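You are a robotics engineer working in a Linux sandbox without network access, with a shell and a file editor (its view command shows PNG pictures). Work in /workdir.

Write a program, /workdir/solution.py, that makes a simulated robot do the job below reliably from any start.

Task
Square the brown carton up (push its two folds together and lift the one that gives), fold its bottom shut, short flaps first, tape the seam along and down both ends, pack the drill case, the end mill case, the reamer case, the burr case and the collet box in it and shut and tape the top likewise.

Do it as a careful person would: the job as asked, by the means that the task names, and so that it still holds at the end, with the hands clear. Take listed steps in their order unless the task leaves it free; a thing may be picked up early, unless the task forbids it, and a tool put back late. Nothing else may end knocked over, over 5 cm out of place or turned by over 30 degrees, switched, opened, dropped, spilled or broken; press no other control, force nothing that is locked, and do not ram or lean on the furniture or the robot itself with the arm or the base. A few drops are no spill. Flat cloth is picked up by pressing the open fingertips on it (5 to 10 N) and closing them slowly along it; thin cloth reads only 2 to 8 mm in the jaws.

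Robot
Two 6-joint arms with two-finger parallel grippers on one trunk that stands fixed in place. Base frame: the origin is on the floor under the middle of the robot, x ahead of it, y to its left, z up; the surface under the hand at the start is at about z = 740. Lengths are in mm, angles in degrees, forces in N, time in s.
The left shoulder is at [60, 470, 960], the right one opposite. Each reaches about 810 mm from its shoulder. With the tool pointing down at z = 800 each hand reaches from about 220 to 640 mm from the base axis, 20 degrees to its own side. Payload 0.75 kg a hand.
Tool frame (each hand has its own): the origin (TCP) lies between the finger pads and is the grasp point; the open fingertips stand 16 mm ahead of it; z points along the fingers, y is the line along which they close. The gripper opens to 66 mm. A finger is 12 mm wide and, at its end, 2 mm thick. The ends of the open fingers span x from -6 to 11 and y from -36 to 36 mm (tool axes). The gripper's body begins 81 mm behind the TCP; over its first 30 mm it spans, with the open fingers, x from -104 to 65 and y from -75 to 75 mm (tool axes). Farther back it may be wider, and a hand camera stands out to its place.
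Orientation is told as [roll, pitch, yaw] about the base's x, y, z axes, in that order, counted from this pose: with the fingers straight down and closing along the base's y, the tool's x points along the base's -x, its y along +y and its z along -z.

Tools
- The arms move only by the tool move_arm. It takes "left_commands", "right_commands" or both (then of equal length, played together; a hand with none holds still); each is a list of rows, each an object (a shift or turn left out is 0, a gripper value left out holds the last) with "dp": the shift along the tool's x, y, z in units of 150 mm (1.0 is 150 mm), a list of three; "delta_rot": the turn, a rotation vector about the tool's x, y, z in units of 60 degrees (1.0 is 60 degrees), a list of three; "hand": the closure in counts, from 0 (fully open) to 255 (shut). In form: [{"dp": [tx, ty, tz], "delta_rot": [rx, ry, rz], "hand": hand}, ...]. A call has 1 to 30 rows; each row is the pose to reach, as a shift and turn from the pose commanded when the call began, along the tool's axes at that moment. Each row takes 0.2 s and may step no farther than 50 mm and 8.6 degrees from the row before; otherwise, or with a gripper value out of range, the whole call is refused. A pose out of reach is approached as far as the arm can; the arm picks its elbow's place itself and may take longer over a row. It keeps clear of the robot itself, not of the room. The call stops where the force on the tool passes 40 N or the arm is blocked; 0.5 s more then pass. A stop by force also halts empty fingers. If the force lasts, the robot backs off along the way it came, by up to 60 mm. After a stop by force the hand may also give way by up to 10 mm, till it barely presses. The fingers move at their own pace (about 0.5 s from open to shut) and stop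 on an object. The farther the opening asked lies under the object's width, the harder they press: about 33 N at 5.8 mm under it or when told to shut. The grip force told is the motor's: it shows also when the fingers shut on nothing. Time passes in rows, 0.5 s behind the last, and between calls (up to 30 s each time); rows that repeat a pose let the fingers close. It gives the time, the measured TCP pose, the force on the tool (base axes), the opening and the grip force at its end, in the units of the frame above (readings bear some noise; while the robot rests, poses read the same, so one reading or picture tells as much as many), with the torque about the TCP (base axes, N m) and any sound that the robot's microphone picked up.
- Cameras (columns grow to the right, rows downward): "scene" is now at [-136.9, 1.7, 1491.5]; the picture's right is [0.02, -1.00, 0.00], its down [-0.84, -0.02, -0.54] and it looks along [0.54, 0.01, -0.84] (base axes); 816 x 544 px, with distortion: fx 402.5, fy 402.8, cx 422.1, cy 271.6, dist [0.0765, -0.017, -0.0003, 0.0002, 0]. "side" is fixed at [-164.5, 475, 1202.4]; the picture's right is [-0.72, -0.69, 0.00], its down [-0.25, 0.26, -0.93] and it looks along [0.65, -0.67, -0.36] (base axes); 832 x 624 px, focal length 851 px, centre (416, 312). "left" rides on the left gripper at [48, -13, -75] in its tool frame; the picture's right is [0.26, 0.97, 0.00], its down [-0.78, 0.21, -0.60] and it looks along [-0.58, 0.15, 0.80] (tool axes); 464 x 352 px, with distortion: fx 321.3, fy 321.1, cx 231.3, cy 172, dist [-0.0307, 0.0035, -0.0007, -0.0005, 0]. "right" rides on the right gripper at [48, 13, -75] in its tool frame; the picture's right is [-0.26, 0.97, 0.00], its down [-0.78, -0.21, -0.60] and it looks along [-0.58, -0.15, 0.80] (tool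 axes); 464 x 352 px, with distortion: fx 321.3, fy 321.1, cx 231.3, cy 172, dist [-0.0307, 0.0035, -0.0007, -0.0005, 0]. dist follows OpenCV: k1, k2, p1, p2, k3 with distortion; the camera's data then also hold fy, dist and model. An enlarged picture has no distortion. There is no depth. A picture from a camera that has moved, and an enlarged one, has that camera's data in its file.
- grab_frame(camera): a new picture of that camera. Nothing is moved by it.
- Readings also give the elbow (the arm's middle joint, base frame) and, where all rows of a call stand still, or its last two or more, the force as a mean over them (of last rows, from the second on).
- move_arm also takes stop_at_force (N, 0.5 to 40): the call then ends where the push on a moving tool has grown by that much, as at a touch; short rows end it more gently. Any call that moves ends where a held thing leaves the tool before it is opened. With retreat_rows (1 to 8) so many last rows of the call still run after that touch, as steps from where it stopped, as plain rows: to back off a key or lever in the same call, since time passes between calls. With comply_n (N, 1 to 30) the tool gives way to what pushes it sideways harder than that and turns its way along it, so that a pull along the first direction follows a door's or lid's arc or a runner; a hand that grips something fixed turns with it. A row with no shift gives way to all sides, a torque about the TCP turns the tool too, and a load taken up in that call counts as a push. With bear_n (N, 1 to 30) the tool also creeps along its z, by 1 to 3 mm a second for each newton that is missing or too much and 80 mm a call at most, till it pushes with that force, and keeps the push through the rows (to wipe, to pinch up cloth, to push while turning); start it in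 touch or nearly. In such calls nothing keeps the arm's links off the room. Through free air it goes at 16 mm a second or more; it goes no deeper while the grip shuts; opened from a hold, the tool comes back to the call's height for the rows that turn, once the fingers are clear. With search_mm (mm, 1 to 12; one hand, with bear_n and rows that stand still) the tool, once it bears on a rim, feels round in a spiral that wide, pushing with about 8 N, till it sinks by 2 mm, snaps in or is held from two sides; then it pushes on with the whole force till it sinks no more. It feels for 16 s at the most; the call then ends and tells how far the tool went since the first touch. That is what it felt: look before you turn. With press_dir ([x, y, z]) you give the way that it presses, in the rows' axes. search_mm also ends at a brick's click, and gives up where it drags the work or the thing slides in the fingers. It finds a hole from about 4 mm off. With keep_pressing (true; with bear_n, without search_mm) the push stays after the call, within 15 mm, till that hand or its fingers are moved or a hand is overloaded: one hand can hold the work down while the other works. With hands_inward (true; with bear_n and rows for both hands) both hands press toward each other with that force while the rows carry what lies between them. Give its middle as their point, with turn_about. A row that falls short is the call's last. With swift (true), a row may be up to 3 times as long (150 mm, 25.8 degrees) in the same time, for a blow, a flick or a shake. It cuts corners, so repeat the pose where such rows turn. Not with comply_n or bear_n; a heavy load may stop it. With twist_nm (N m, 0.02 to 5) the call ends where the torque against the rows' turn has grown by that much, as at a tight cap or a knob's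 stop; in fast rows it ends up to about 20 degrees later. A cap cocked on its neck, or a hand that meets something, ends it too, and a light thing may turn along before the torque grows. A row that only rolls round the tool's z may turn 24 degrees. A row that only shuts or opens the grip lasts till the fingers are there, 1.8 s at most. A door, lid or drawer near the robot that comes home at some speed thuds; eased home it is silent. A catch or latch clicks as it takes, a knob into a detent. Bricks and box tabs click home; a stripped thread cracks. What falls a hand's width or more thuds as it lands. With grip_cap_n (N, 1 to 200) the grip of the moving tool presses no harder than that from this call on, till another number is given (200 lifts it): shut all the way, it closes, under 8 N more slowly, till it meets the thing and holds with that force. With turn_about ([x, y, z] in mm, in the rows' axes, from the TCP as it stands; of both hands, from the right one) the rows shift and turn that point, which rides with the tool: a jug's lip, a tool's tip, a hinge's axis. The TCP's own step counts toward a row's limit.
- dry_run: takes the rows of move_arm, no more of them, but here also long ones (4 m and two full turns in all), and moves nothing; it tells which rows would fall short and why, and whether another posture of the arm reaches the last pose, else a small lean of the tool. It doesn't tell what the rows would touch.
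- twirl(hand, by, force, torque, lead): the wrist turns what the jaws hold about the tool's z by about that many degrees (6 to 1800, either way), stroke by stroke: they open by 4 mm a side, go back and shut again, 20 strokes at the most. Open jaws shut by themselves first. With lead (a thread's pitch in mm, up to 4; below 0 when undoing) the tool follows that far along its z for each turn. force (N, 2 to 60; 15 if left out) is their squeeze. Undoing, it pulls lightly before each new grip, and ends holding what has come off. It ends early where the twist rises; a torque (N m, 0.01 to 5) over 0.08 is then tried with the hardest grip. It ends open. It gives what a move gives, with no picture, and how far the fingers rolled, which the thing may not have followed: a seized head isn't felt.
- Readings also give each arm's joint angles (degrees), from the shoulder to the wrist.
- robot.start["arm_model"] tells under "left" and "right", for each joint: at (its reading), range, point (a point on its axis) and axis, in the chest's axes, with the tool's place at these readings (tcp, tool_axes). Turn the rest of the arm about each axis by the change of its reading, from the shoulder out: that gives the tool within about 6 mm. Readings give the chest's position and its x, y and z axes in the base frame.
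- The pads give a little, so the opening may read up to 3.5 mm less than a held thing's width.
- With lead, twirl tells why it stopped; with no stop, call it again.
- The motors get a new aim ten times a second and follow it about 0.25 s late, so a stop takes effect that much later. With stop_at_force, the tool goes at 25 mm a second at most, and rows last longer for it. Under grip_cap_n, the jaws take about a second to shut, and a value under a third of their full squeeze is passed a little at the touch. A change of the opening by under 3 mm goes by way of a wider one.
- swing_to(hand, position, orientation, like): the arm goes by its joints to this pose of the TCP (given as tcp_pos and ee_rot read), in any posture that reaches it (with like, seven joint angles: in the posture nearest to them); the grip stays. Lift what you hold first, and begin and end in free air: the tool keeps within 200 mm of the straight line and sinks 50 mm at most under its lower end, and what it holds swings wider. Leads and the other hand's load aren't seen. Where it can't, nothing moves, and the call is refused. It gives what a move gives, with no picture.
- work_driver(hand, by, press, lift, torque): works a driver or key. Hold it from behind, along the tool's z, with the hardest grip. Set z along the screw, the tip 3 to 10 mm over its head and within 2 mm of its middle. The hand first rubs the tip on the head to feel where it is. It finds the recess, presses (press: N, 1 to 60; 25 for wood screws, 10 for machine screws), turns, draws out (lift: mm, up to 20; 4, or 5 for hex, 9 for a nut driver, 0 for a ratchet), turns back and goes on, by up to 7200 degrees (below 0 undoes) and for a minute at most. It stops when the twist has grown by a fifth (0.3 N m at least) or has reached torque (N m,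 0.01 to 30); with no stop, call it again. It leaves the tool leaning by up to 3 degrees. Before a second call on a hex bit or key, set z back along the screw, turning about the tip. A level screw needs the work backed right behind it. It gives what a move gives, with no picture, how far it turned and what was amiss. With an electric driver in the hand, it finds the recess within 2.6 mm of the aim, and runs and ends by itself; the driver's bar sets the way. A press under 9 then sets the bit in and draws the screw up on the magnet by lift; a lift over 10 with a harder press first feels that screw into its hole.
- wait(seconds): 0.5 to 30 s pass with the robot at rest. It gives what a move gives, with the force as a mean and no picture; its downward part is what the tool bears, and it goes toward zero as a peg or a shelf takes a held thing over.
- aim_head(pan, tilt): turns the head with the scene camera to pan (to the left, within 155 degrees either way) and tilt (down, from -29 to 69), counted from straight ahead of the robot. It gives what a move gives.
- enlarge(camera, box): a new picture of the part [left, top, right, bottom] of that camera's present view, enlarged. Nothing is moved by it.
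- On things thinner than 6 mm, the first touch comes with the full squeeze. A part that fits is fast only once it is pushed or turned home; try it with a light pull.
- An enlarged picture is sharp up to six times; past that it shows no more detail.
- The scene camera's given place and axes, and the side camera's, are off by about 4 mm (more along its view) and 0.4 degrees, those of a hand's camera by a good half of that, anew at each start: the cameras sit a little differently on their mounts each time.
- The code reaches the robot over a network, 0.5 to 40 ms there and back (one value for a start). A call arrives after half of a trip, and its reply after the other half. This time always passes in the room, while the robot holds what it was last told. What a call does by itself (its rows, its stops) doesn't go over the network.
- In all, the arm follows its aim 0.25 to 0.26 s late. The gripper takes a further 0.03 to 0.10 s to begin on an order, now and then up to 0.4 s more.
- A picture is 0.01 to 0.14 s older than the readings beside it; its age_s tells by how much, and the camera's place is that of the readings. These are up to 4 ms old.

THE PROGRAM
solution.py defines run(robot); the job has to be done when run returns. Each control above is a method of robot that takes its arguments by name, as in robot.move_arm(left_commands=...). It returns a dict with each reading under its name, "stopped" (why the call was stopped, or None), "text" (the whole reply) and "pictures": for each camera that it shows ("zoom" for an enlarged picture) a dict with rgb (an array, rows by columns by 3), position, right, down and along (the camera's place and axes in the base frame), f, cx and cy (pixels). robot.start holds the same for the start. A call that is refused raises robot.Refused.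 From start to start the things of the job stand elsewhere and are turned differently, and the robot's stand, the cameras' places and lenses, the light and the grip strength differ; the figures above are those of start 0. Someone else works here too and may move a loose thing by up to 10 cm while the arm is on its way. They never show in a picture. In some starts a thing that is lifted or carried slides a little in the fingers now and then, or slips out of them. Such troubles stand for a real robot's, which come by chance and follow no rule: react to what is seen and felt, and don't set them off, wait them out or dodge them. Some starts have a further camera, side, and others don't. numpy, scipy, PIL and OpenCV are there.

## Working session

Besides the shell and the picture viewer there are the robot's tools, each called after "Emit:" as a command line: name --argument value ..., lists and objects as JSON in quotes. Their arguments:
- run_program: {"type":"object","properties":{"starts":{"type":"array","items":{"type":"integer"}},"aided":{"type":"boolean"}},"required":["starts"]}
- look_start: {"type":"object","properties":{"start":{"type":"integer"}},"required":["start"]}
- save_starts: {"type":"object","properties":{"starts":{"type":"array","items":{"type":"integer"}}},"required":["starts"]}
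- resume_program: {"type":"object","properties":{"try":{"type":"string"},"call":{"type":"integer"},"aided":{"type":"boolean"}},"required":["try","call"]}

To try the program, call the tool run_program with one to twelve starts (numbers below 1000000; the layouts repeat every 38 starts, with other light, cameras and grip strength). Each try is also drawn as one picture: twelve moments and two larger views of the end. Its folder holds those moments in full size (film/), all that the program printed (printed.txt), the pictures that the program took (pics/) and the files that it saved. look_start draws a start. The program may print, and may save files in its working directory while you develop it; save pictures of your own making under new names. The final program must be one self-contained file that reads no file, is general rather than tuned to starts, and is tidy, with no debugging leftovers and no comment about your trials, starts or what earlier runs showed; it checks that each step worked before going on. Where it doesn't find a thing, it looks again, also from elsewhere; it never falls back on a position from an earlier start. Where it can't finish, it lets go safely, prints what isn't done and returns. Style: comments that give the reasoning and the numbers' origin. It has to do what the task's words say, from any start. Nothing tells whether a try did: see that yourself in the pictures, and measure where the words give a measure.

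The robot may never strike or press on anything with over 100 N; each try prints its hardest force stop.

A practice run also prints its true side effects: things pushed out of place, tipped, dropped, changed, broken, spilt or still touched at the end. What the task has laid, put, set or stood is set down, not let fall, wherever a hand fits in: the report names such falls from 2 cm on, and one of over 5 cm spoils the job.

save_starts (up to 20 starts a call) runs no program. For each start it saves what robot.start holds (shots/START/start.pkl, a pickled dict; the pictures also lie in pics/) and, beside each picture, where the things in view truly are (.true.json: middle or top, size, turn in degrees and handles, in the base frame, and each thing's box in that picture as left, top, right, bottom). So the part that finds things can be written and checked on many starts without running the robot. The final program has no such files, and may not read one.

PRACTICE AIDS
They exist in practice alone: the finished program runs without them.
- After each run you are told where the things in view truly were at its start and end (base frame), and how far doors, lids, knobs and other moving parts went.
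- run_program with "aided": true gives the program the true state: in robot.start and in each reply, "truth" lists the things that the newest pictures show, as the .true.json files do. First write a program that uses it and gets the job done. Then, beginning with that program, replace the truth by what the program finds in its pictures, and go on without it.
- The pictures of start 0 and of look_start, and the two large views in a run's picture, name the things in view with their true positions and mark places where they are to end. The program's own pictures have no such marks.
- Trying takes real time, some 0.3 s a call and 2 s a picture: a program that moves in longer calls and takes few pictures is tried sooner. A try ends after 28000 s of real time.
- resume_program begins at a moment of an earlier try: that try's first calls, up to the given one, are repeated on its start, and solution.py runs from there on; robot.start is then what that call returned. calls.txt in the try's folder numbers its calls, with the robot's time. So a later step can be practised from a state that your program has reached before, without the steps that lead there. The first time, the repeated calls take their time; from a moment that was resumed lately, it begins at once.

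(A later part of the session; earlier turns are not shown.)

```bash
cd /workdir; cat src/c_vision.py src/d_eyes.py
```

```text
# ---------------------------------------------------------------------------------------------
# Seeing

# A tint is the logarithms of red over green and of green over blue, less the table top's; shade
# hardly changes it. For each colour: its tint's direction, how far that may be off (halfway to
# the next colour), and the least strength. Orange and card differ in strength alone.
COLOURS = {'red': (5, 22, 0.38), 'orange': (52, 15, 0.46), 'card': (54, 22, 0.17),
           'yellow': (80, 13, 0.5), 'green': (144, 40, 0.27), 'blue': (238, 40, 0.29)}


def ramp(values, low, high):
    return np.clip((values - low) / (high - low), 0, 1)


def block(middle, size):
    corners = np.array([[x, y, z] for x in (-1, 1) for y in (-1, 1) for z in (-1, 1)])
    return vec(*middle) + corners * vec(*size) / 2


def drum(middle, radius, height):
    return np.array([vec(*middle) + radius * heading(angle) + z * Z
                     for angle in range(0, 360, 15) for z in (-height / 2, height / 2)])


def disc(width):
    return cv2.getStructuringElement(cv2.MORPH_ELLIPSE, (2 * int(width / 2) + 1,) * 2)


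def placed(points, place, z=TABLE):
    """Points of a thing that stands at place = (x, y, yaw)."""
    return points @ rot(Z, place[2]).T + vec(place[0], place[1], z)


def maximise(score, guess, steps, rounds=2):
    """Nelder and Mead's search, begun anew with shorter steps since it may stall on a ridge."""
    for scale in 0.5 ** np.arange(rounds):
        simplex = np.vstack([guess, guess + scale * np.diag(steps)])
        guess = minimize(lambda x: -score(x), guess, method='Nelder-Mead',
                         options={'initial_simplex': simplex, 'xatol': 0.15, 'fatol': np.inf,
                                  'maxfev': 90 * len(guess)}).x
    return guess


class View:
    """An enlarged picture, which has no distortion, with its camera and its colours."""

    def __init__(self, picture, white=None):
        self.position = picture['position']
        self.frame = np.column_stack([picture[name] for name in ('right', 'down', 'along')])
        self.f, self.centre = picture['f'], vec(picture['cx'], picture['cy'])
        image = cv2.GaussianBlur(picture['rgb'].astype(np.float32), (0, 0), 0.7) + 4
        tint, level = -np.diff(np.log(image), axis=2), image.max(2)
        self.white = self.table_colour(tint, level) if white is None else white
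        tint -= self.white[:2]
        self.strength, self.hue = cv2.cartToPolar(tint[..., 0], tint[..., 1], angleInDegrees=True)
        self.level = level / np.float32(self.white[2])
        self.shape = level.shape

    @staticmethod
    def table_colour(tint, level):
        """The commonest of the bright and nearly grey colours."""
        tint, level, white = tint[::3, ::3], level[::3, ::3], vec(0.02, 0.1)
        for radius in (0.2, 0.1, 0.06):
            near = ((np.linalg.norm(tint - white, axis=2) < radius)
                    & (level > 0.6 * np.percentile(level, 95)))
            if near.sum() < 50:
                raise Trouble('the table is not in view')
            white = np.median(tint[near], axis=0)
        return np.r_[white, np.median(level[near])]

    def remounted(self, error):
        """The same picture from a camera shifted and turned by `error`, in its own axes."""
        view = copy(self)
        view.position = self.position + self.frame @ error[:3]
        view.frame = self.frame @ Rotation.from_rotvec(error[3:], degrees=True).as_matrix()
        return view

    def pixels(self, points):
        local = (np.atleast_2d(points) - self.position) @ self.frame
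        return self.centre + self.f * local[:, :2] / np.maximum(local[:, 2:], 10)

    def point(self, pixel, z):
        """Where the ray through a pixel meets the height z."""
        ray = self.frame @ np.r_[(pixel - self.centre) / self.f, 1]
        return self.position + ray * (z - self.position[2]) / ray[2]

    def scale(self, point):
        """Pixels for each mm at a point."""
        return self.f / ((point - self.position) @ self.frame[:, 2])

    def taken_over(self, other, mask):
        """A mask of the table in another view, redrawn for this one."""
        square = block((450, 0, TABLE), (200, 200, 0))[::2]
        warp = cv2.getPerspectiveTransform(np.float32(other.pixels(square)), np.float32(self.pixels(square)))
        return cv2.warpPerspective(mask, warp, self.shape[::-1], flags=cv2.INTER_NEAREST)

    def coloured(self, *names, fade=1):
        """From 0 to 1: how surely each pixel has one of the colours, or `fade` of its strength."""
        best = 0
        for hue, off, least in (COLOURS[name] for name in names):
            best = np.maximum(best, ramp(self.strength / fade, 0.7 * least, 1.3 * least)
                              * ramp(np.abs(wrap(self.hue - hue)), off + 4, off - 4))
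        return best * ramp(self.level, 0.08, 0.16)

    def dark(self):
        """From 0 to 1: the robot's own grey, which is under half as bright as the table."""
        return ramp(self.level, 0.55, 0.4) * ramp(self.strength, 0.3, 0.2)

    def evidence(self, *names, fade=1):
        """1 for the colours, -1 for others, and 0 where the robot may hide something."""
        match = self.coloured(*names, fade=fade)
        return (match - (1 - match) * (1 - self.dark())).astype(np.float32)

    def outline(self, *solids):
        """A mask of the convex solids, each given by its corners."""
        mask = np.zeros(self.shape, np.uint8)
        for corners in solids:
            hull = cv2.convexHull(np.int32(np.clip(self.pixels(corners), -4000, 4000) * 16))
            cv2.fillConvexPoly(mask, hull, 1, shift=4)
        return mask

    def total(self, evidence, *solids):
        """The evidence within the solids' outline, and the outline's area."""
        mask = self.outline(*solids)
        area = cv2.countNonZero(mask)
        return cv2.mean(evidence, mask)[0] * area, max(area, 1)

    def blobs(self, mask, z, least):
        """The middles of a mask's patches of over `least` mm2, taken to lie at the height z."""
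        _, _, stats, middles = cv2.connectedComponentsWithStats(np.uint8(mask))
        points = [self.point(middle, z) for middle in middles[1:]]
        return [point for point, area in zip(points, stats[1:, 4])
                if area > least * self.scale(point) ** 2 and 150 < point[0] < 800]


# The cases in the order of packing: colour, and length, width and height. A white label covers
# four fifths of each lid's length and width.
CASES = {'drill case': ('blue', vec(110, 45, 22)), 'end mill case': ('orange', vec(105, 40, 24)),
         'reamer case': ('green', vec(120, 26, 26)), 'burr case': ('red', vec(85, 36, 20)),
         'collet box': ('yellow', vec(45, 45, 48))}


def find_case(view, name, near=None):
    """The place of a case on the table, or None. The label and its rim tell it from the tape
    roll, the gun's handle and the drawings on the leaflet, which have the same colours."""
    colour, size = CASES[name]
    body, halo = block(size * Z / 2, size), block(size * Z / 2, size + 12)
    lid, label = block(size * Z, size * (1, 1, 0)), block(size * Z, size * (0.8, 0.75, 0))
    evidence, hidden = view.evidence(colour), view.dark() > 0.5
    tinted = (view.strength > 0.15) & (np.abs(wrap(view.hue - COLOURS[colour][0])) < 30)

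    def score(place):
        return (view.total(evidence, placed(body, place))[0]
                - 1.5 * view.total(evidence, placed(label, place))[0])

    def best_turn(middle):
        return max((vec(*middle[:2], yaw) for yaw in range(0, 180, 10)), key=score)

    def quality(place):
        masks = [view.outline(placed(solid, place)) > 0 for solid in (label, lid, body, halo)]
        if masks[1].sum() < 0.4 * size[0] * size[1] * view.scale(vec(*place[:2], TABLE)) ** 2:
            return -1
        rim, around = masks[1] & ~masks[0] & ~hidden, masks[3] & ~masks[2]
        return min(np.sum(tinted[rim]) / (rim.sum() + 20) - 0.2,
                   np.mean(view.strength[masks[0]] < 0.2), np.mean(evidence[around] < 0.5) - 0.3)

    patches = cv2.morphologyEx(np.uint8(evidence > 0), cv2.MORPH_CLOSE, np.ones((5, 5)))
    middles = view.blobs(patches, TABLE + 0.7 * size[2], 300) + ([] if near is None else [near])
    places = [maximise(score, best_turn(maximise(score, guess, vec(6, 6, 6), 1)), vec(4, 4, 5))
              for guess in sorted(map(best_turn, middles), key=quality)[-3:]]
    best = max(places, key=quality, default=None)
    return best if best is not None and quality(best) > 0.4 else None


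# The tape gun lies on its side. Its frame has its origin 29 mm over the table, x from the handle
# to the roller and z up. Handle, tape roll and hub, with their colours:
GUN_HEIGHT = TABLE + 29
GUN_PARTS = [(block((-91, -17.5, 0), (122, 20, 34)), ('blue',)),
             (drum((41.5, 7, 0), 55, 50), ('orange', 'blue')),
             (drum((41.5, 7, 25), 37, 1), ('blue',))]


def find_gun(view):
    evidence = [view.evidence(*colours) for _, colours in GUN_PARTS]

    def totals(place):
        return np.array([view.total(part, placed(solid, place, GUN_HEIGHT))
                         for part, (solid, _) in zip(evidence, GUN_PARTS)])

    guesses = [vec(*(hub - rot(Z, yaw) @ vec(41.5, 7, 0))[:2], yaw)
               for hub in view.blobs(evidence[2] > 0, GUN_HEIGHT + 25, 1200)
               for yaw in range(-180, 180, 10)]
    if not guesses:
        return None
    place = maximise(lambda x: totals(x)[:, 0].sum(),
                     max(guesses, key=lambda x: totals(x)[:, 0].sum()), vec(5, 5, 4))
    found, areas = totals(place).T
    return place if (found / areas).min() > 0.4 else None


def find_grip(view, pose, grip):
    """Where the tool at a pose holds the gun, in the gun's frame, or None. The flat jaws leave
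    the handle free to slide and lean between them. The hanging gun is seen at a grazing angle,
    where sheen halves its colours."""
    evidence = [view.evidence(*colours, fade=0.5) for _, colours in GUN_PARTS]

    def slid(by):
        return Pose(grip.p + vec(by[0], 0, by[1]), rot(Y, by[2]) @ grip.R)

    def totals(held):
        return np.array([view.total(part, pose.p + (solid - held.p) @ held.R @ pose.R.T)
                         for part, (solid, _) in zip(evidence, GUN_PARTS)])

    def score(by):
        return totals(slid(by))[:, 0].sum()

    guess = max((vec(x, 0, lean) for x in range(-20, 21, 10) for lean in range(-20, 21, 4)), key=score)
    held = slid(maximise(score, guess, vec(6, 4, 3)))
    found, areas = totals(held).T
    return held if (found / areas)[1:].min() > 0.2 else None


# The carton's walls, between their creases, and its flaps.
LONG, SHORT, DEPTH = 200.0, 150.0, 96.0
LONG_FLAP, SHORT_FLAP = 75.0, 70.0
FLAPS = (SHORT_FLAP, SHORT_FLAP, LONG_FLAP, LONG_FLAP)
SHEET = block((0, 0, 5), (LONG + SHORT, DEPTH + 2 * LONG_FLAP, 6))      # all of it, lying flat


def find_flat(view):
    """The middle of the flat carton, and the heading from its left fold to its right one when
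    its print is upright. The slots between the flaps lie 25 mm to the left of the middle."""
    evidence = view.evidence('card')
    slots = [block((-25, side * 85, 10), (14, 50, 0)) for side in (-1, 1)]

    def score(place):
        return view.total(evidence, placed(SHEET, place))[0]

    def slot_depth(place):
        width = int(15 * view.scale(vec(*place[:2], TABLE)))
        lines = cv2.morphologyEx(view.level, cv2.MORPH_BLACKHAT, np.ones((width, width)))
        return view.total(lines, *(placed(slot, place) for slot in slots))[0]

    guesses = [vec(*middle[:2], yaw) for middle in view.blobs(evidence > 0, TABLE + 8, 25000)
               for yaw in range(0, 180, 10)]
    if not guesses:
        return None
    place = maximise(score, max(guesses, key=score), vec(10, 10, 5))
    whole = cv2.contourArea(cv2.convexHull(np.float32(view.pixels(placed(SHEET, place)))))
    if score(place) < 0.65 * whole:
        return None
    place = max(place, place + vec(0, 0, 180), key=slot_depth)
    return vec(*place[:2], wrap(place[2]))


class Carton(namedtuple('Carton', 'x y yaw skew height flaps')):
    """The standing carton: its middle, the heading of `along`, how far the short walls are off
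    square, the rim's height, and the upper flaps' angles inward from upright. These are in the
    order of `sides`: the short ones of the left and the right hand, the near and the far one."""

    @property
    def rim(self):
        return vec(self.x, self.y, self.height)

    @property
    def along(self):
        return heading(self.yaw)

    @property
    def across(self):
        return heading(self.yaw + 90)

    @property
    def sides(self):
        """For each wall: the middle of its top edge, half of that edge, and the way inward."""
        long, short = (LONG / 2 + 2) * self.along, (SHORT / 2 + 2) * heading(self.yaw + 90 + self.skew)
        ends = [(self.rim + k * long, short, -k * heading(self.yaw + self.skew)) for k in (1, -1)]
        return ends + [(self.rim + k * short, long, -k * self.across) for k in (1, -1)]

    def solids(self):
        middle, half, _ = self.sides[0]
        corners = [self.rim + 1.02 * (i * (middle - self.rim) + j * half) for i in (-1, 1) for j in (-1, 1)]
        body = np.vstack([corners, np.array(corners) + (TABLE - self.height) * Z])
        return [body] + [
            np.array([hinge + 0.98 * i * half + j * length * (Z * cos(angle) + inward * sin(angle))
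                      for i in (-1, 1) for j in (0, 1)])
            for (hinge, half, inward), angle, length in zip(self.sides, self.flaps, FLAPS)]


def fit_carton(view, evidence, solids, guess, steps, span=100):
    """The values (x, y, yaw, skew) whose solids cover the card best, or None. The search begins
    on a grid, since the carton may have been moved by 10 cm."""
    def score(values):
        return view.total(evidence, *solids(values))[0]

    shifts = range(-span, span + 1, 25)
    grid = [guess + (x, y, yaw, 0) for x in shifts for y in shifts for yaw in (-25, 0, 25)]
    values = maximise(score, max(grid, key=score), steps)
    inside = evidence[view.outline(*solids(values)) > 0]
    seen = inside.size > 0 and np.mean(inside > 0.5) > 0.35 and np.mean(inside < -0.5) < 0.12
    return values if seen else None


def find_flat_again(view, evidence, guess):
    values = fit_carton(view, evidence, lambda x: [placed(SHEET, x)], np.r_[guess, 0], vec(10, 10, 5, 1))
    return None if values is None else values[:3]


def lying_middle(values):
    """The middle of the squared carton that still lies on a long wall; its short walls lean
    by `skew` towards its heading."""
    return vec(*values[:2], TABLE + 2 + (SHORT / 2 + 2) * cos(values[3]))


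def find_lying(view, evidence, guess):
    def solids(values):
        wall = (SHORT / 2 + 3.5) * (Z * cos(values[3]) + X * sin(values[3]))
        corners = [i * (LONG / 2 + 3.5) * X + j * wall + k * (DEPTH / 2 + LONG_FLAP) * Y
                   for i in (-1, 1) for j in (-1, 1) for k in (-1, 1)]
        return [placed(np.array(corners), values, lying_middle(values)[2])]

    return fit_carton(view, evidence, solids, guess, vec(10, 10, 6, 10))


def find_standing(view, evidence, guess):
    """Walls and flaps are fitted in turn. A flap whose outline lies within the rest gives no
    evidence, and keeps the angle of the guess. What card encloses may be the cases in it."""
    _, patches, stats, _ = cv2.connectedComponentsWithStats(np.uint8(evidence < 0))
    enclosed = stats[patches, 4] < 12000 * view.scale(guess.rim) ** 2
    enclosed &= ~np.isin(patches, np.r_[patches[0], patches[-1], patches[:, 0], patches[:, -1]])
    evidence = np.where(enclosed & (evidence < 0), np.float32(0), evidence)

    def walls(carton, span):
        values = fit_carton(view, evidence, lambda x: Carton(*x, *carton[4:]).solids(),
                            vec(*carton[:4]), vec(8, 8, 5, 6), span)
        return None if values is None else Carton(*values, *carton[4:])

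    def with_flap(carton, side, angle):
        return carton._replace(flaps=carton.flaps[:side] + (angle,) + carton.flaps[side + 1:])

    carton, doubt = walls(guess, 100) or guess, 3 * view.scale(guess.rim) ** 2      # mm2 a degree
    for _ in range(3):
        before = carton.flaps
        for side in range(4):
            carton = max((with_flap(carton, side, angle) for angle in range(-110, 111, 5)),
                         key=lambda option: view.total(evidence, *option.solids())[0]
                         - doubt * abs(option.flaps[side] - guess.flaps[side]))
        found = walls(carton, 25)
        if found is None or np.abs(np.subtract(carton.flaps, before)).max() <= 10:
            break
        carton = found
    return found


def shows_inside(view, carton, name):
    """Whether a case's colour shows in the carton's mouth. Shade deepens the card's tint, so the
    colour has to be strong. The thinnest case shows 500 mm2 of it."""
    mouth = placed(block(NONE, (LONG, SHORT, 0)), carton, carton.height)
    colour = np.float32(view.coloured(CASES[name][0], fade=1.55))
    return view.total(colour, mouth)[0] > 120 * view.scale(carton.rim) ** 2


def shows_tape(view, carton):
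    """Whether tape shows all along the seam and down the end that faces the camera. Its tint is
    2.6 times as strong as the card's beside it, and in the end's shade still 1.3 times."""
    def strength(point, way):
        patch = [point + 11 * i * carton.across + 3 * j * way for i in (-1, 1) for j in (-1, 1)]
        return np.divide(*view.total(view.strength, np.array(patch)))

    spots = [(carton.rim + along * carton.along + 2 * Z, carton.along) for along in range(-90, 91, 10)]
    spots += [(carton.rim + (LONG / 2 + 4) * carton.along - down * Z, Z) for down in (12, 22, 32)]
    return all(strength(point, way) > 1.1 * strength(point + 50 * carton.across, way) for point, way in spots)


def find_tips(view, pose, empty):
    """The pixels where the ends of the open fingers are seen, by their side in the tool's y.
    Each makes a dark wedge, once the opening in its frame is filled, with lighter all round.
    What was as dark in the view `empty`, taken with the arms at rest, is no finger."""
    sides, scale = (-34, 34), view.scale(pose.p)
    ends = view.pixels([tip_of(pose, side) for side in sides])
    near, pattern = np.zeros(view.shape, np.uint8), np.zeros(view.shape, np.float32)
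    for side, end in zip(sides, ends):
        cv2.circle(near, np.int32(end).tolist(), int(26 * scale), 1, -1)
        finger = finger_points(66)
        finger = finger[finger[:, 1] * side > 0]
        inner = finger * (1, 0, 1) + (side - np.sign(side)) * Y
        pattern += view.outline(pose.p + np.vstack([finger, inner]) @ pose.R.T)
    pattern = np.float32(near * (1.5 * np.minimum(pattern, 1) - 0.5))
    murky = cv2.dilate(view.taken_over(empty, np.uint8((empty.level < 0.65) & (empty.strength < 0.4))),
                       disc(4 * scale))
    dark = np.uint8((view.level < 0.55) & (view.strength < 0.3) & (murky == 0))
    dark = cv2.morphologyEx(dark, cv2.MORPH_OPEN, disc(1.2 * scale))
    reach = int(35 * scale)                 # the fingers have been seen up to 25 mm off
    filled = np.pad(np.float32(cv2.morphologyEx(dark, cv2.MORPH_CLOSE, disc(14 * scale))), reach)
    _, best, _, corner = cv2.minMaxLoc(cv2.matchTemplate(filled, pattern, cv2.TM_CCORR))
    if best < 0.4 * pattern[pattern > 0].sum() + 1:
        return {}
    _, patches, stats, _ = cv2.connectedComponentsWithStats(dark)
    pixels, found = np.argwhere((dark > 0) & (stats[patches, 4] > 60 * scale ** 2))[:, ::-1], {}
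    for side, end in zip(sides, ends):
        close = pixels[np.linalg.norm(pixels - (end + corner - reach), axis=1) < 16 * scale]
        ahead = close @ unit(end - view.pixels(tip_of(pose, side) - pose.R[:, 2])[0])
        if len(close):
            tip = close[ahead > ahead.max() - 3 * scale].mean(0)
            if cv2.getRectSubPix(murky * 255, (int(8 * scale),) * 2, tip).mean() < 10:
                found[side] = tip
    return found


class TableMap:
    """Where the table is clear, in cells of 5 mm: the smooth, pale patch round the things of the
    job, and the places that these take up. It ends at the table's edges and at the dark lines
    under the leaflet and the parcels."""
    CELL, CORNER, SHAPE = 5.0, vec(200, -800), (120, 270)

    def __init__(self, view, things):
        shade = cv2.GaussianBlur(np.log(view.level), (0, 0), 1.2)
        slope = np.hypot(*np.gradient(shade)) * view.scale(vec(450, 0, TABLE))     # for each mm
        clear = np.uint8((slope < 0.012) & (view.strength < 0.1) & (view.level > 0.6))
        taken = cv2.dilate(view.outline(*things), np.ones((15, 15)))
        cells = np.dstack([*np.indices(self.SHAPE) * self.CELL, np.full(self.SHAPE, TABLE)])
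        pixels = np.float32(view.pixels(cells.reshape(-1, 3) + np.r_[self.CORNER, 0]))
        clear, taken = (cv2.remap(mask, pixels.reshape(*self.SHAPE, 2), None, cv2.INTER_NEAREST)
                        for mask in (cv2.erode(clear, np.ones((3, 3))), taken))
        _, patches = cv2.connectedComponents(cv2.morphologyEx(clear, cv2.MORPH_OPEN, np.ones((4, 4))))
        around = np.bincount(patches[:70][cv2.dilate(taken, np.ones((9, 9)))[:70] > 0])
        table = np.isin(patches, np.flatnonzero(around[1:] > 20) + 1) | (taken > 0)
        self.table = cv2.morphologyEx(np.uint8(table), cv2.MORPH_CLOSE, np.ones((3, 3)))

    def cells(self, points):
        cells = np.int32(np.round((points[:, :2] - self.CORNER) / self.CELL))
        return tuple(np.clip(cells, 0, np.subtract(self.SHAPE, 1)).T)

    def room(self, passing):
        """For each cell, the distance to the end of the clear table or to what passes over it."""
        busy = np.zeros_like(self.table)
        busy[self.cells(passing)] = 1
        free = self.table & ~cv2.morphologyEx(busy, cv2.MORPH_CLOSE, np.ones((9, 9)))
        return self.CELL * cv2.distanceTransform(free, cv2.DIST_L2, 5)

    def behind(self):
        """Boxes for whatever stands behind the clear table: a parcel (95 mm high), or the
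        leaflet (265 mm), which leans back."""
        boxes = []
        for first in range(0, self.SHAPE[1], 6):
            depths = [68 + np.argmin(column[68:]) for column in self.table[:, first:first + 6].T
                      if column[:68].sum() > 40]
            if depths:
                x, y = self.CORNER + self.CELL * vec(np.median(depths), first + 2.5)
                boxes += [Box(vec(max(x, 560) + 200 + back, y, TABLE), np.eye(3), vec(200, 15, height))
                          for back, height in ((0, 95), (45, 265))]
        return boxes


# ---------------------------------------------------------------------------------------------
# Looking

# Pan and tilt of the head: the first shows the whole table, the others are for looking again.
HEAD = [(-8, 50), (12, 54), (-30, 48)]
WHOLE_TABLE = vec(450, -150, TABLE), 1500

# Postures in which the head's camera sees both open fingers against the table: the place of the
# fingertips, the heading, lean and roll of `leaning`, and which way the wrist is bent. Of many
# such, these leave the least doubt about the joints' zeros (under 2 mm at the fingertips).
SHOWINGS = {LEFT: [(290, 110, 890, -40, 80, 30, 0), (430, 40, 880, -100, 40, 180, 0),
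                   (280, 140, 880, -150, 30, -30, 0), (300, 140, 930, -110, 80, 60, 0),
                   (330, 20, 980, -40, 90, 60, 0), (390, 30, 840, -120, 40, 0, 1)],
            RIGHT: [(300, -440, 860, 60, 60, 0, 0), (350, -300, 980, 10, 90, 0, 0),
                    (280, -120, 940, 90, 80, 180, 0), (430, -140, 850, 60, 60, 0, 1),
                    (320, -370, 950, 60, 90, 120, 1), (430, -200, 850, 130, 30, -150, 1)]}

# How far the camera's place and axes (as told) and each arm's joint zeros (as measured) may be off.
DOUBT = np.r_[4, 4, 6, 0.4, 0.4, 0.4, [1, 0.5, 0.8, 2, 2, 2.5] * 2]


class Eyes:
    """The head's camera, brought into agreement with the arms, and the hands' cameras."""

    def __init__(self, motion):
        self.motion, self.mounting, self.white = motion, np.zeros(6), None
        self.head = self.whole = self.backdrop = None
        self.sizes = {hand: motion.robot.start['pictures'][hand]['rgb'].shape[1::-1] for hand in HANDS}

    def aim(self, head):
        if head != self.head:
            self.motion.call('aim_head', pan=head[0], tilt=head[1])
            self.whole = self.motion.call('grab_frame', camera='scene')['pictures']['scene']
            self.head = head

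    def view(self, point, width, head=HEAD[0]):
        """A picture from the head of about `width` mm round a point."""
        self.aim(head)
        whole = View(self.whole, vec(0, 0, 255))
        size = vec(*whole.shape[::-1])
        part = size * min(1, width * whole.scale(point) / size[0])
        corner = np.clip(whole.pixels(point)[0] - part / 2, 0, size - part)
        box = np.int32([*corner, *(corner + part)]).tolist()
        view = View(self.motion.call('enlarge', camera='scene', box=box)['pictures']['zoom'], self.white)
        self.white = view.white
        return view.remounted(self.mounting)

    def hand_view(self, hand):
        """A picture from a hand, placed where the hand truly is."""
        view = View(self.motion.call('enlarge', camera=hand, box=[0, 0, *self.sizes[hand]])['pictures']['zoom'])
        q = self.motion.joints(hand)
        true, read = (chain(hand, angles)[0] for angles in (q, q - self.motion.arms[hand].zero))
        turn = true.R @ read.R.T
        view.position, view.frame = true.p + turn @ (view.position - read.p), turn @ view.frame
        return view

    def calibrate(self):
        """Show the fingers to the head's camera, and find the camera's error and the joints'
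        zeros that put them where they were seen."""
        motion, sightings, empty = self.motion, [], self.view(*WHOLE_TABLE)
        for pair in zip(*SHOWINGS.values()):
            motion.travel({hand: postures(hand, tip_at(vec(x, y, z), leaning(heading(way), lean, roll)))[0][bent]
                           for hand, (x, y, z, way, lean, roll, bent) in zip(HANDS, pair)},
                          {LEFT: 66, RIGHT: 66})
            for hand in HANDS:
                view = self.view(tip_of(motion.pose(hand)), 300)
                sightings += [(hand, motion.joints(hand), view, side, pixel)
                              for side, pixel in find_tips(view, motion.pose(hand), empty).items()]
        motion.rest(*HANDS)

        def misses(errors):
            zeros, rows = dict(zip(HANDS, errors[6:].reshape(2, 6))), []
            for hand, q, view, side, pixel in sightings:
                end = tip_of(chain(hand, q + zeros[hand])[0], side)
                rows.append((view.remounted(errors[:6]).pixels(end)[0] - pixel) / view.scale(end))
            return np.reshape(rows, (-1, 2))

        # A fingertip is found within about 1 mm; a wrong find loses its weight round by round.
        errors, weights = np.zeros(18), np.ones(len(sightings))
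        for tolerance in (8, 4, 2.5, 2.5):
            errors = least_squares(lambda x: np.r_[(misses(x).T * weights).ravel(), x / DOUBT], errors).x
            weights = 1 / (1 + np.sum(misses(errors) ** 2, axis=1) / tolerance ** 2)
        for hand, zero in zip(HANDS, errors[6:].reshape(2, 6)):
            if sum(weight > 0.5 for weight, seen in zip(weights, sightings) if seen[0] == hand) < 6:
                raise Trouble(f'the {hand} fingers were not seen well enough to aim them')
            motion.set_zero(hand, zero)
        self.mounting = errors[:6]
        return misses(errors)

    def search(self, name, find, point, width):
        """Look near a point, then more widely and with the head turned elsewhere."""
        looks = [(point, width, HEAD[0]), (point, width + 300, HEAD[0])]
        looks += [(vec(450, y, TABLE), 800, head) for head in HEAD for y in (150, -200, -550)]
        for look in looks:
            found = find(self.view(*look))
            if found is not None:
                return found
        raise Trouble(f'the {name} was not found')

    def map_table(self, things):
        """Map the table, and note the card-coloured drawings behind it."""
        view = self.view(*WHOLE_TABLE)
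        card = np.uint8(view.coloured('card') > 0.2) & ~cv2.dilate(view.outline(*things), np.ones((15, 15)))
        self.backdrop = view, cv2.dilate(card, np.ones((5, 5)))
        return TableMap(view, things)

    def card(self, view):
        """Evidence for the carton alone: none from the drawings, the tape or the orange case."""
        evidence = view.evidence('card')
        doubtful = np.maximum(view.taken_over(*self.backdrop), ramp(view.strength, 0.5, 0.65))
        return np.float32(np.where(evidence > 0, evidence * (1 - doubtful), evidence))
```

```bash
cd /workdir; cat src/e_paths.py src/f_plan.py
```

```text
# ---------------------------------------------------------------------------------------------
# Where the hands go on the carton

# The rim's height when the carton stands on its bottom, and when it stands on its open flaps.
UPRIGHT, ON_FLAPS = TABLE + 98, TABLE + 172

# The carton is folded and taped where both hands reach over it, and turned so that the right
# wrist can take the gun round both ends. It is packed where both hands reach its floor.
FOLDING = Carton(385, -85, 140, 0, ON_FLAPS, (0, 0, 0, 0))
PACKING = Carton(352, 0, 92, 0, UPRIGHT, (0, 0, -65, -65))

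FLAT = lattice((-175, 175), (-123, 123), (0, 10), 35)       # points of the flat carton


def pressing_flat(place, height=0, push=0):
    """The open jaws on the middle of the flat carton, which is 12 mm thick there."""
    return tip_at(vec(*place[:2], TABLE + 12 + height), rot(Z, place[2] + 90) @ DOWN, -push * Z)


SLIDE = 13                                  # room for a fingertip beside each fold


def squaring(place, angle, push=0, inward=0):
    """The left hand against the flat carton's left fold and the right hand on its right one,
    which has risen on an arc by `angle` (2 when flat). They push together along the diagonal,
    and the right one also `inward` along its wall. The carton has first been slid against the
    left. At a lean of 24 a finger's edge is nearly upright, and bears on the crease itself."""
    way, middle = heading(place[2]), vec(*place[:2], TABLE)
    fold = middle - ((LONG + SHORT) / 2 + SLIDE) * way
    wall = way * cos(angle) + Z * sin(angle)
    corner = fold + LONG * way + 3.5 * Z + SHORT * wall
    diagonal = unit(corner - fold)
    left = leaning(way, np.interp(angle, [10, 40, 90], [25, 40, 46]), -90)
    right = leaning(-way, np.interp(angle, [10, 35, 90, 135], [24, 36, 42, 28]), 90)
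    return (tip_at(fold + Z, left, 0.9 * push * (diagonal @ way) * way - 3 * Z),
            tip_at(corner, right, -push * diagonal - inward * wall))


def beside_folds(place, height, push=0):
    """Both hands' fingertips `height` over the table, clear of the flat carton's folds."""
    left, right = (pose._replace(p=pose.p + (TABLE + 2 + height - tip_of(pose)[2]) * Z, push=-push * Z)
                   for pose in squaring(place, 0))
    return left, right._replace(p=right.p + 2 * SLIDE * heading(place[2]))


def holding(middle, yaw, roll, pitch, push=0, gap=0):
    """Both hands pressing on the middles of the short walls. The right fingertips are a pivot;
    the open left jaws, which lie across at `roll` 0, turn the carton about its length. The left
    fingers point `pitch` away from the side that is uppermost at roll 0."""
    along = heading(yaw)
    jaws = rot(along, roll) @ heading(yaw - 90)
    fingers = -along * cos(pitch) - np.cross(jaws, along) * sin(pitch)
    reach = (LONG / 2 + 3 + gap) * along
    return (tip_at(middle + reach, axes(fingers, jaws), -push * along),
            tip_at(middle - reach, leaning(heading(90 + 0.45 * (yaw - 90)), 68), push * along))


def standing_up(middle, yaw, roll, push=0, gap=0):
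    """A quarter turn takes the top, which lies away from the robot, down."""
    return holding(middle, yaw, roll, 22 * cos(roll), push, gap)


def turning_over(middle, yaw, roll, push=0, gap=0):
    """A half turn from roll 180 to 0. The pitch keeps the left wrist over the table and within
    its range."""
    return holding(middle, yaw, roll, np.interp(cos(roll), [-1, 1], [-42, 35]), push, gap)


def short_flaps(carton, inward, height, opening=56):
    """Each hand with its inner finger at a short flap, measured from that flap's crease. The
    other finger stays outside the wall, and the gripper's bulk is beside the carton."""
    poses = []
    for hinge, _, way in carton.sides[:2]:
        R = leaning(way, 12, 90) @ rot(Y, -4)
        poses.append(tip_at(hinge + inward * way + (height - 3) * Z, R,
                            side=np.sign(R[:, 1] @ way) * opening / 2))
    return poses


def on_flap(carton, side, angle, radius, gap=0):
    """The point `gap` off the outer face of a flap at an angle, and that face's normal."""
    hinge, _, inward = carton.sides[side]
    normal = Z * sin(angle) - inward * cos(angle)
    return hinge + inward + radius * (Z * cos(angle) + inward * sin(angle)) + (2 + gap) * normal, normal


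NEAR, FAR = 2, 3


def long_flaps(carton, angle, pushes=(0, 0), gap=0, beyond=0, roll=None):
    """The right fingertips on the near long flap and one open left finger on the far one. Once
    these are flat, the left hand rolls to 0, which puts a finger on each. Under flaps that are
    spread the hands come in flatter and more from the side."""
    spread = [-70, 0]
    radius = np.interp(angle, [30, 90], [58, 50]) + beyond
    (far, out_far), (near, out_near) = (on_flap(carton, side, angle, radius, gap) for side in (FAR, NEAR))
    way = -heading(carton.yaw - np.interp(angle, spread, [60, 25]))
    left = leaning(way, 43, np.interp(angle, [0, 90], [-100, -60]) if roll is None else roll)
    way = heading(carton.yaw - np.interp(angle, spread + [90], [52, 65, 90]))
    right = leaning(way, np.interp(angle, spread + [90], [54, 37, 30]), 85)
    return (tip_at(far + 25 * carton.along, left, -pushes[0] * out_far, side=31),
            tip_at(near - 5 * carton.along, right, -pushes[1] * out_near))


def spreading(carton, angle, pushes=(0, 0), gap=0, beyond=0):
    """The shut left fingers inside the far long flap and the open right ones inside the near
    one, which they bend outward by `angle`. Their taper keeps them off a flap that is upright."""
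    poses = []
    for side, push, taper in zip((FAR, NEAR), pushes, (13, 22)):
        inside = 2 + gap + np.interp(angle, [0, 30, 90], [taper, 9, 2])
        point, normal = on_flap(carton, side, -angle, 57 + beyond, -inside)
        if side == FAR:
            R = leaning(-carton.along, 25, -90)
        else:
            R, point = leaning(-carton.across, np.interp(angle, [0, 60], [24, 5]), 180), point + 5 * carton.along
        poses.append(tip_at(point, R, push * normal))
    return poses


# In the gun's frame: the axle of the roller, and the tool on the handle. The fingers lean
# towards the roller, so that they are near the gun's middle and clear of its roll.
ROLLER, GUN_WEIGHT = vec(141.5, -50.5, 0), 5.4
GUN_SHAPE = [((-91, -17.5, 0), (122, 20, 34)), ((69, 0, -2), (168, 125, 54))]


def gun_grip(lean):
    return Pose(vec(-50, -17.5, -1), axes(vec(sin(lean), 0, -cos(lean)), -Y))


def on_gun(place, lean=46):
    """The tool on the gun that lies at a place. Once lifted, the gun sags to a lean of 50."""
    grip = gun_grip(lean)
    return Pose(placed(grip.p, place, GUN_HEIGHT), rot(Z, place[2]) @ grip.R)


def gunning(carton, grip, along, height, tilt, push=(0, 0)):
    """The tool when the gun's roller is `along` the seam and `height` over the rim, and pushes
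    along and up. The handle points at the roller in the direction `tilt`: 270 is straight down."""
    frame = np.column_stack([carton.along * cos(angle) + Z * sin(angle) for angle in (tilt, tilt - 90)]
                            + [carton.across])
    lever, force = frame @ (ROLLER - grip.p), push[0] * carton.along + push[1] * Z
    return Pose(carton.rim + along * carton.along + height * Z - lever, frame @ grip.R,
                np.r_[force, np.cross(lever / 1000, force)])


# ---------------------------------------------------------------------------------------------
# Where the hands go with the cases

# Each case lies across the carton. Its place along and across, and the height of what it rests
# on: only flat cases lie at the ends, where the short flaps have to be bent down to stay shut.
# Then its tilt while it is put in, and the fingers' lean and place ahead of its middle: with
# these the gripper's rail, camera and mount pass the walls and flaps by 13 mm or more.
Slot = namedtuple('Slot', 'along across rest tilt lean ahead')
SLOTS = {'drill case': Slot(-56, -8, 0, 26, 18, 26), 'end mill case': Slot(56, -8, 0, -26, 18, 26),
         'reamer case': Slot(0, -5, 0, 0, 12, 24), 'burr case': Slot(0, 22, 26, 0, 6, 22),
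         'collet box': Slot(0, -46, 26, 0, 18, 0)}

# A way to hold a case: the turn from the case's length to the way in which the fingers lean,
# that lean and one to the side, and how far they are ahead of its middle.
Grasp = namedtuple('Grasp', 'turn lean sideways ahead')


def grasps(name, packing):
    """When a case is only moved on the table, the fingers may lean until the camera nears it,
    and sideways until one is 3 mm over the table and the other 6 mm under the lid."""
    size, slot = CASES[name][1], SLOTS[name]
    turns = range(0, 360, 90 if size[0] == size[1] else 180)
    if packing:
        return [Grasp(turn, slot.lean, 0, slot.ahead) for turn in turns]
    most = min(24, np.degrees((size[2] - 9) / (size[1] + 16)))
    return [Grasp(turn, lean, k * most, ahead) for k in (0, -0.5, 0.5, -1, 1)
            for ahead in {0, -slot.ahead, slot.ahead} for lean in range(-20, 51, 10) for turn in turns]


def in_hand(name, grasp):
    """The tool in the axes of a case whose x is the way of the lean, from its underside's middle."""
    size = CASES[name][1]
    height = max(8, size[2] - 30, 3 + (size[1] / 2 + 8) * abs(sin(grasp.sideways)))
    return tip_at(vec(grasp.ahead, 0, height), rot(X, grasp.sideways) @ leaning(X, grasp.lean))


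def on_table(name, grasp, place):
    tool, turn = in_hand(name, grasp), rot(Z, place[2] + grasp.turn)
    return Pose(vec(*place[:2], TABLE) + turn @ tool.p, turn @ tool.R)


def in_carton(name, grasp, carton, height=0, share=1):
    """The tool with a case `height` over its slot; with `share` 0, level over the middle."""
    along, across, rest, tilt = SLOTS[name][:4]
    up = Z * cos(share * tilt) + carton.along * sin(share * tilt)
    frame = np.column_stack([-carton.across, np.cross(carton.across, up), up])
    height += rest - (DEPTH - 4) + CASES[name][1][1] / 2 * abs(sin(share * tilt))
    middle = carton.rim + share * along * carton.along + across * carton.across + height * Z
    tool = in_hand(name, grasp)
    return Pose(middle + frame @ tool.p, frame @ tool.R)


def case_box(name, place, beside=0):
    size = CASES[name][1]
    return Box(vec(*place[:2], TABLE + size[2] / 2), rot(Z, place[2]), size / 2 + beside * Y)


def footprint(name, place, beside=0):
    half = CASES[name][1] * (0.5, 0.5, 0) + beside * Y
    return placed(half * [(x, y, 0) for x in (-1, -0.66, -0.33, 0, 0.33, 0.66, 1) for y in (-1, 0, 1)], place)


def carton_boxes(carton):
    """The four walls and their flaps."""
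    boxes = []
    for (hinge, half, inward), angle, length in zip(carton.sides, carton.flaps, FLAPS):
        for way, size in ((-Z, carton.height - TABLE), (Z * cos(angle) + inward * sin(angle), length)):
            boxes.append(Box(hinge + size / 2 * way, axes(way, half), vec(2, np.linalg.norm(half), size / 2)))
    return boxes


def hand_points(pose, opening):
    return pose.p + np.vstack([BODY, finger_points(opening)]) @ pose.R.T


def ease(hand, pose, opening, obstacles):
    """The room (mm or degrees) that a hand has at a pose with its wrist bent down: to its arm's
    limits, to the wrist's singularity and to the obstacles."""
    q = postures(hand, pose)[0][0]
    spare = min(nearest_posture(hand, pose, q)[1], q[4] - 10)
    return spare - 100 if spare < 4 else min(2 * spare, clearance(hand_points(pose, opening), obstacles))


def lifting(hand, pose, height):
    """From a grasp straight up, and on up towards the shoulder, where the arm reaches higher."""
    inward = unit((SHOULDER[hand] - pose.p) * (1, 1, 0))
    return [pose, shifted(pose, 45 * Z), shifted(pose, height * (Z + 0.2 * inward))]


# ---------------------------------------------------------------------------------------------
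# Planning

def gun_boxes(place):
    return [Box(placed(vec(*middle), place, GUN_HEIGHT), rot(Z, place[2]), vec(*size) / 2)
            for middle, size in GUN_SHAPE]


def flat_sweep(places):
    """Points that the flat carton passes when it is dragged through places."""
    return np.vstack([placed(FLAT, a + k * (b - a)) for a, b in zip(places, places[1:])
                      for k in np.linspace(0, 1, 2 + int(np.abs(b - a) @ (1, 1, 3) / 30))])


def stirred(start, via, end):
    """Places that turn the flat carton at `via`. Two fingertips have too little grip to turn it
    on the spot; while it slides in small circles, the table hardly resists 15 degrees a round."""
    count = 12 * int(np.ceil(abs(end[2] - start[2]) / 15))
    circles = [vec(*via[:2], start[2] + (end[2] - start[2]) * k / count) + 18 * heading(30 * k)
               for k in range(count)]
    return [start, *circles, end]


def plan_drag(start, obstacles):
    """Places that take the flat carton to where it is squared, with its left fold to the left.
    It is turned where there is room, and kept to the right as far as the gun lets the right
    hand work there, since that leaves more of the table to the cases."""
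    start, best = vec(*start[:2], wrap(start[2] + 90) - 90), (-np.inf, None)
    for end in (vec(x, y, -90) for y in range(-250, -124, 25) for x in (400, 380, 420, 440)):
        room = min(clearance(hand_points(beside_folds(end, 0)[1], 0), obstacles),
                   clearance(placed(FLAT, end), obstacles), 25)
        cost = 0.04 * (end[1] + 250) + 0.03 * abs(end[0] - 400)
        for share in (0.5, 1, 0) if room - cost > best[0] else ():
            via = (start + share * (end - start))[:2]
            places = [start, vec(*via, start[2]), vec(*via, -90), end]
            score = min(room, clearance(flat_sweep(places), obstacles)) - cost
            best = max(best, (score, places), key=lambda option: option[0])
    return best[1]


def traffic(drag, gun):
    """Points that the carton, the gun or a hand will pass near the table."""
    lying = lying_middle(vec(*drag[-1][:2], 0, 0)) + 75 * Y
    cartons = [FOLDING._replace(height=UPRIGHT), PACKING]
    pairs = [squaring(drag[-1], angle) for angle in (0, 40, 90)]
    pairs += [standing_up(lying, 90, 0, gap=gap) for gap in (0, 25)]
    pairs += [turning_over(carton.rim - DEPTH / 2 * Z, carton.yaw, 0, gap=gap)
              for carton in cartons for gap in (0, 25)]
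    points = [hand_points(pose, 60) for pair in pairs for pose in pair]
    points += [flat_sweep(stirred(drag[0], drag[1], drag[-1])), hand_points(on_gun(gun), 60)]
    points += [placed(lattice(*block(*part)[[0, -1]].T), gun, GUN_HEIGHT) for part in GUN_SHAPE]
    points += [placed(lattice((-105, 105), (-80, 80), (0, 0)), vec(*cartons[0][:3]) * k
                      + vec(*cartons[1][:3]) * (1 - k)) for k in (0, 0.5, 1)]
    return np.vstack(points)


class Layout:
    """The cases on the table: how to hold them, and where to put them out of the way. Each
    choice is rated by its least room (mm), up to what is ample."""
    AMPLE = 8
    FINGER = 14                             # what an open finger takes up beside a case
    SIDES = {LEFT: range(400, -60, -15), RIGHT: range(-760, -400, 15)}

    def __init__(self, table, fixed, passing):
        self.table, self.fixed, self.cases = table, fixed, {}
        self.room = {name: table.room(passing[passing[:, 2] < TABLE + size[2] + 15])
                     for name, (_, size) in CASES.items()}

    def others(self, name, beside=0):
        return [case_box(other, place, beside) for other, place in self.cases.items() if other != name]

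    def aside(self, name, place):
        return self.room[name][self.table.cells(footprint(name, place))].min() - 12

    def apart(self, name, place):
        return min(clearance(footprint(name, place, self.FINGER), self.fixed + self.others(name)),
                   clearance(footprint(name, place), self.others(name, self.FINGER)))

    def packable(self, name, place):
        return self.packing(name, place, PACKING)[0] + 3

    def in_the_way(self):
        """The cases that have to be moved, the leftmost first."""
        return [name for name, place in sorted(self.cases.items(), key=lambda item: -item[1][1])
                if self.aside(name, place) < -3 or self.packable(name, place) < 0]

    def hold_room(self, name, place, hand, grasp, obstacles, height):
        room = self.AMPLE
        for pose in lifting(hand, on_table(name, grasp, place), height):
            room = room if room < -50 else min(room, ease(hand, pose, CASES[name][1][1] + 16, obstacles))
        return room

    def packing(self, name, place, carton):
        """The room, hand and grasp that are best for taking a case from a place into the carton."""
        obstacles = carton_boxes(carton) + self.fixed + self.others(name)
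        return max(((self.hold_room(name, place, hand, grasp, obstacles, 190), hand, grasp)
                    for hand in HANDS for grasp in grasps(name, packing=True)), key=lambda option: option[0])

    def holds(self, name, place, hand, options):
        """Those grasps that serve at a place, the roomiest and plainest first."""
        obstacles = self.fixed + self.others(name)
        rooms = {grasp: self.hold_room(name, place, hand, grasp, obstacles, 100) for grasp in options}
        return sorted((grasp for grasp in options if rooms[grasp] > -4),
                      key=lambda grasp: np.abs(grasp[1:]) @ (0.1, 0.5, 0.1) - rooms[grasp])

    def best_place(self, name, hand, options, xs, ys, tests):
        best, move = 0, None
        for place in (vec(x, y, yaw) for yaw in (90, 0, 135, 45) for x in xs for y in ys):
            room = self.AMPLE
            for test in tests:
                room = room if room <= best else min(room, test(name, place))
            for turned in (place, place + (0, 0, 180)) if room > best else ():
                for grasp in self.holds(name, turned, hand, options)[:1]:
                    best, move = room, (hand, grasp, turned)
        return move

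    def parking(self, name):
        """The hand, grasp and place for moving a case out of the way, or None. Each hand fills
        its own side from the far corner on; failing that it puts the case within the other's reach."""
        holds = {hand: self.holds(name, self.cases[name], hand, grasps(name, packing=False))[:8]
                 for hand in HANDS}
        searches = [(hand, range(590, 240, -15), self.SIDES[hand], (self.aside, self.apart, self.packable))
                    for hand in HANDS if holds[hand]]
        if len(searches) == 1:
            searches.append((searches[0][0], range(400, 480, 15), (0, -15, 15, -30, 30), (self.apart,)))
        moves = (self.best_place(name, hand, holds[hand], *where) for hand, *where in searches)
        return next(filter(None, moves), None)
```

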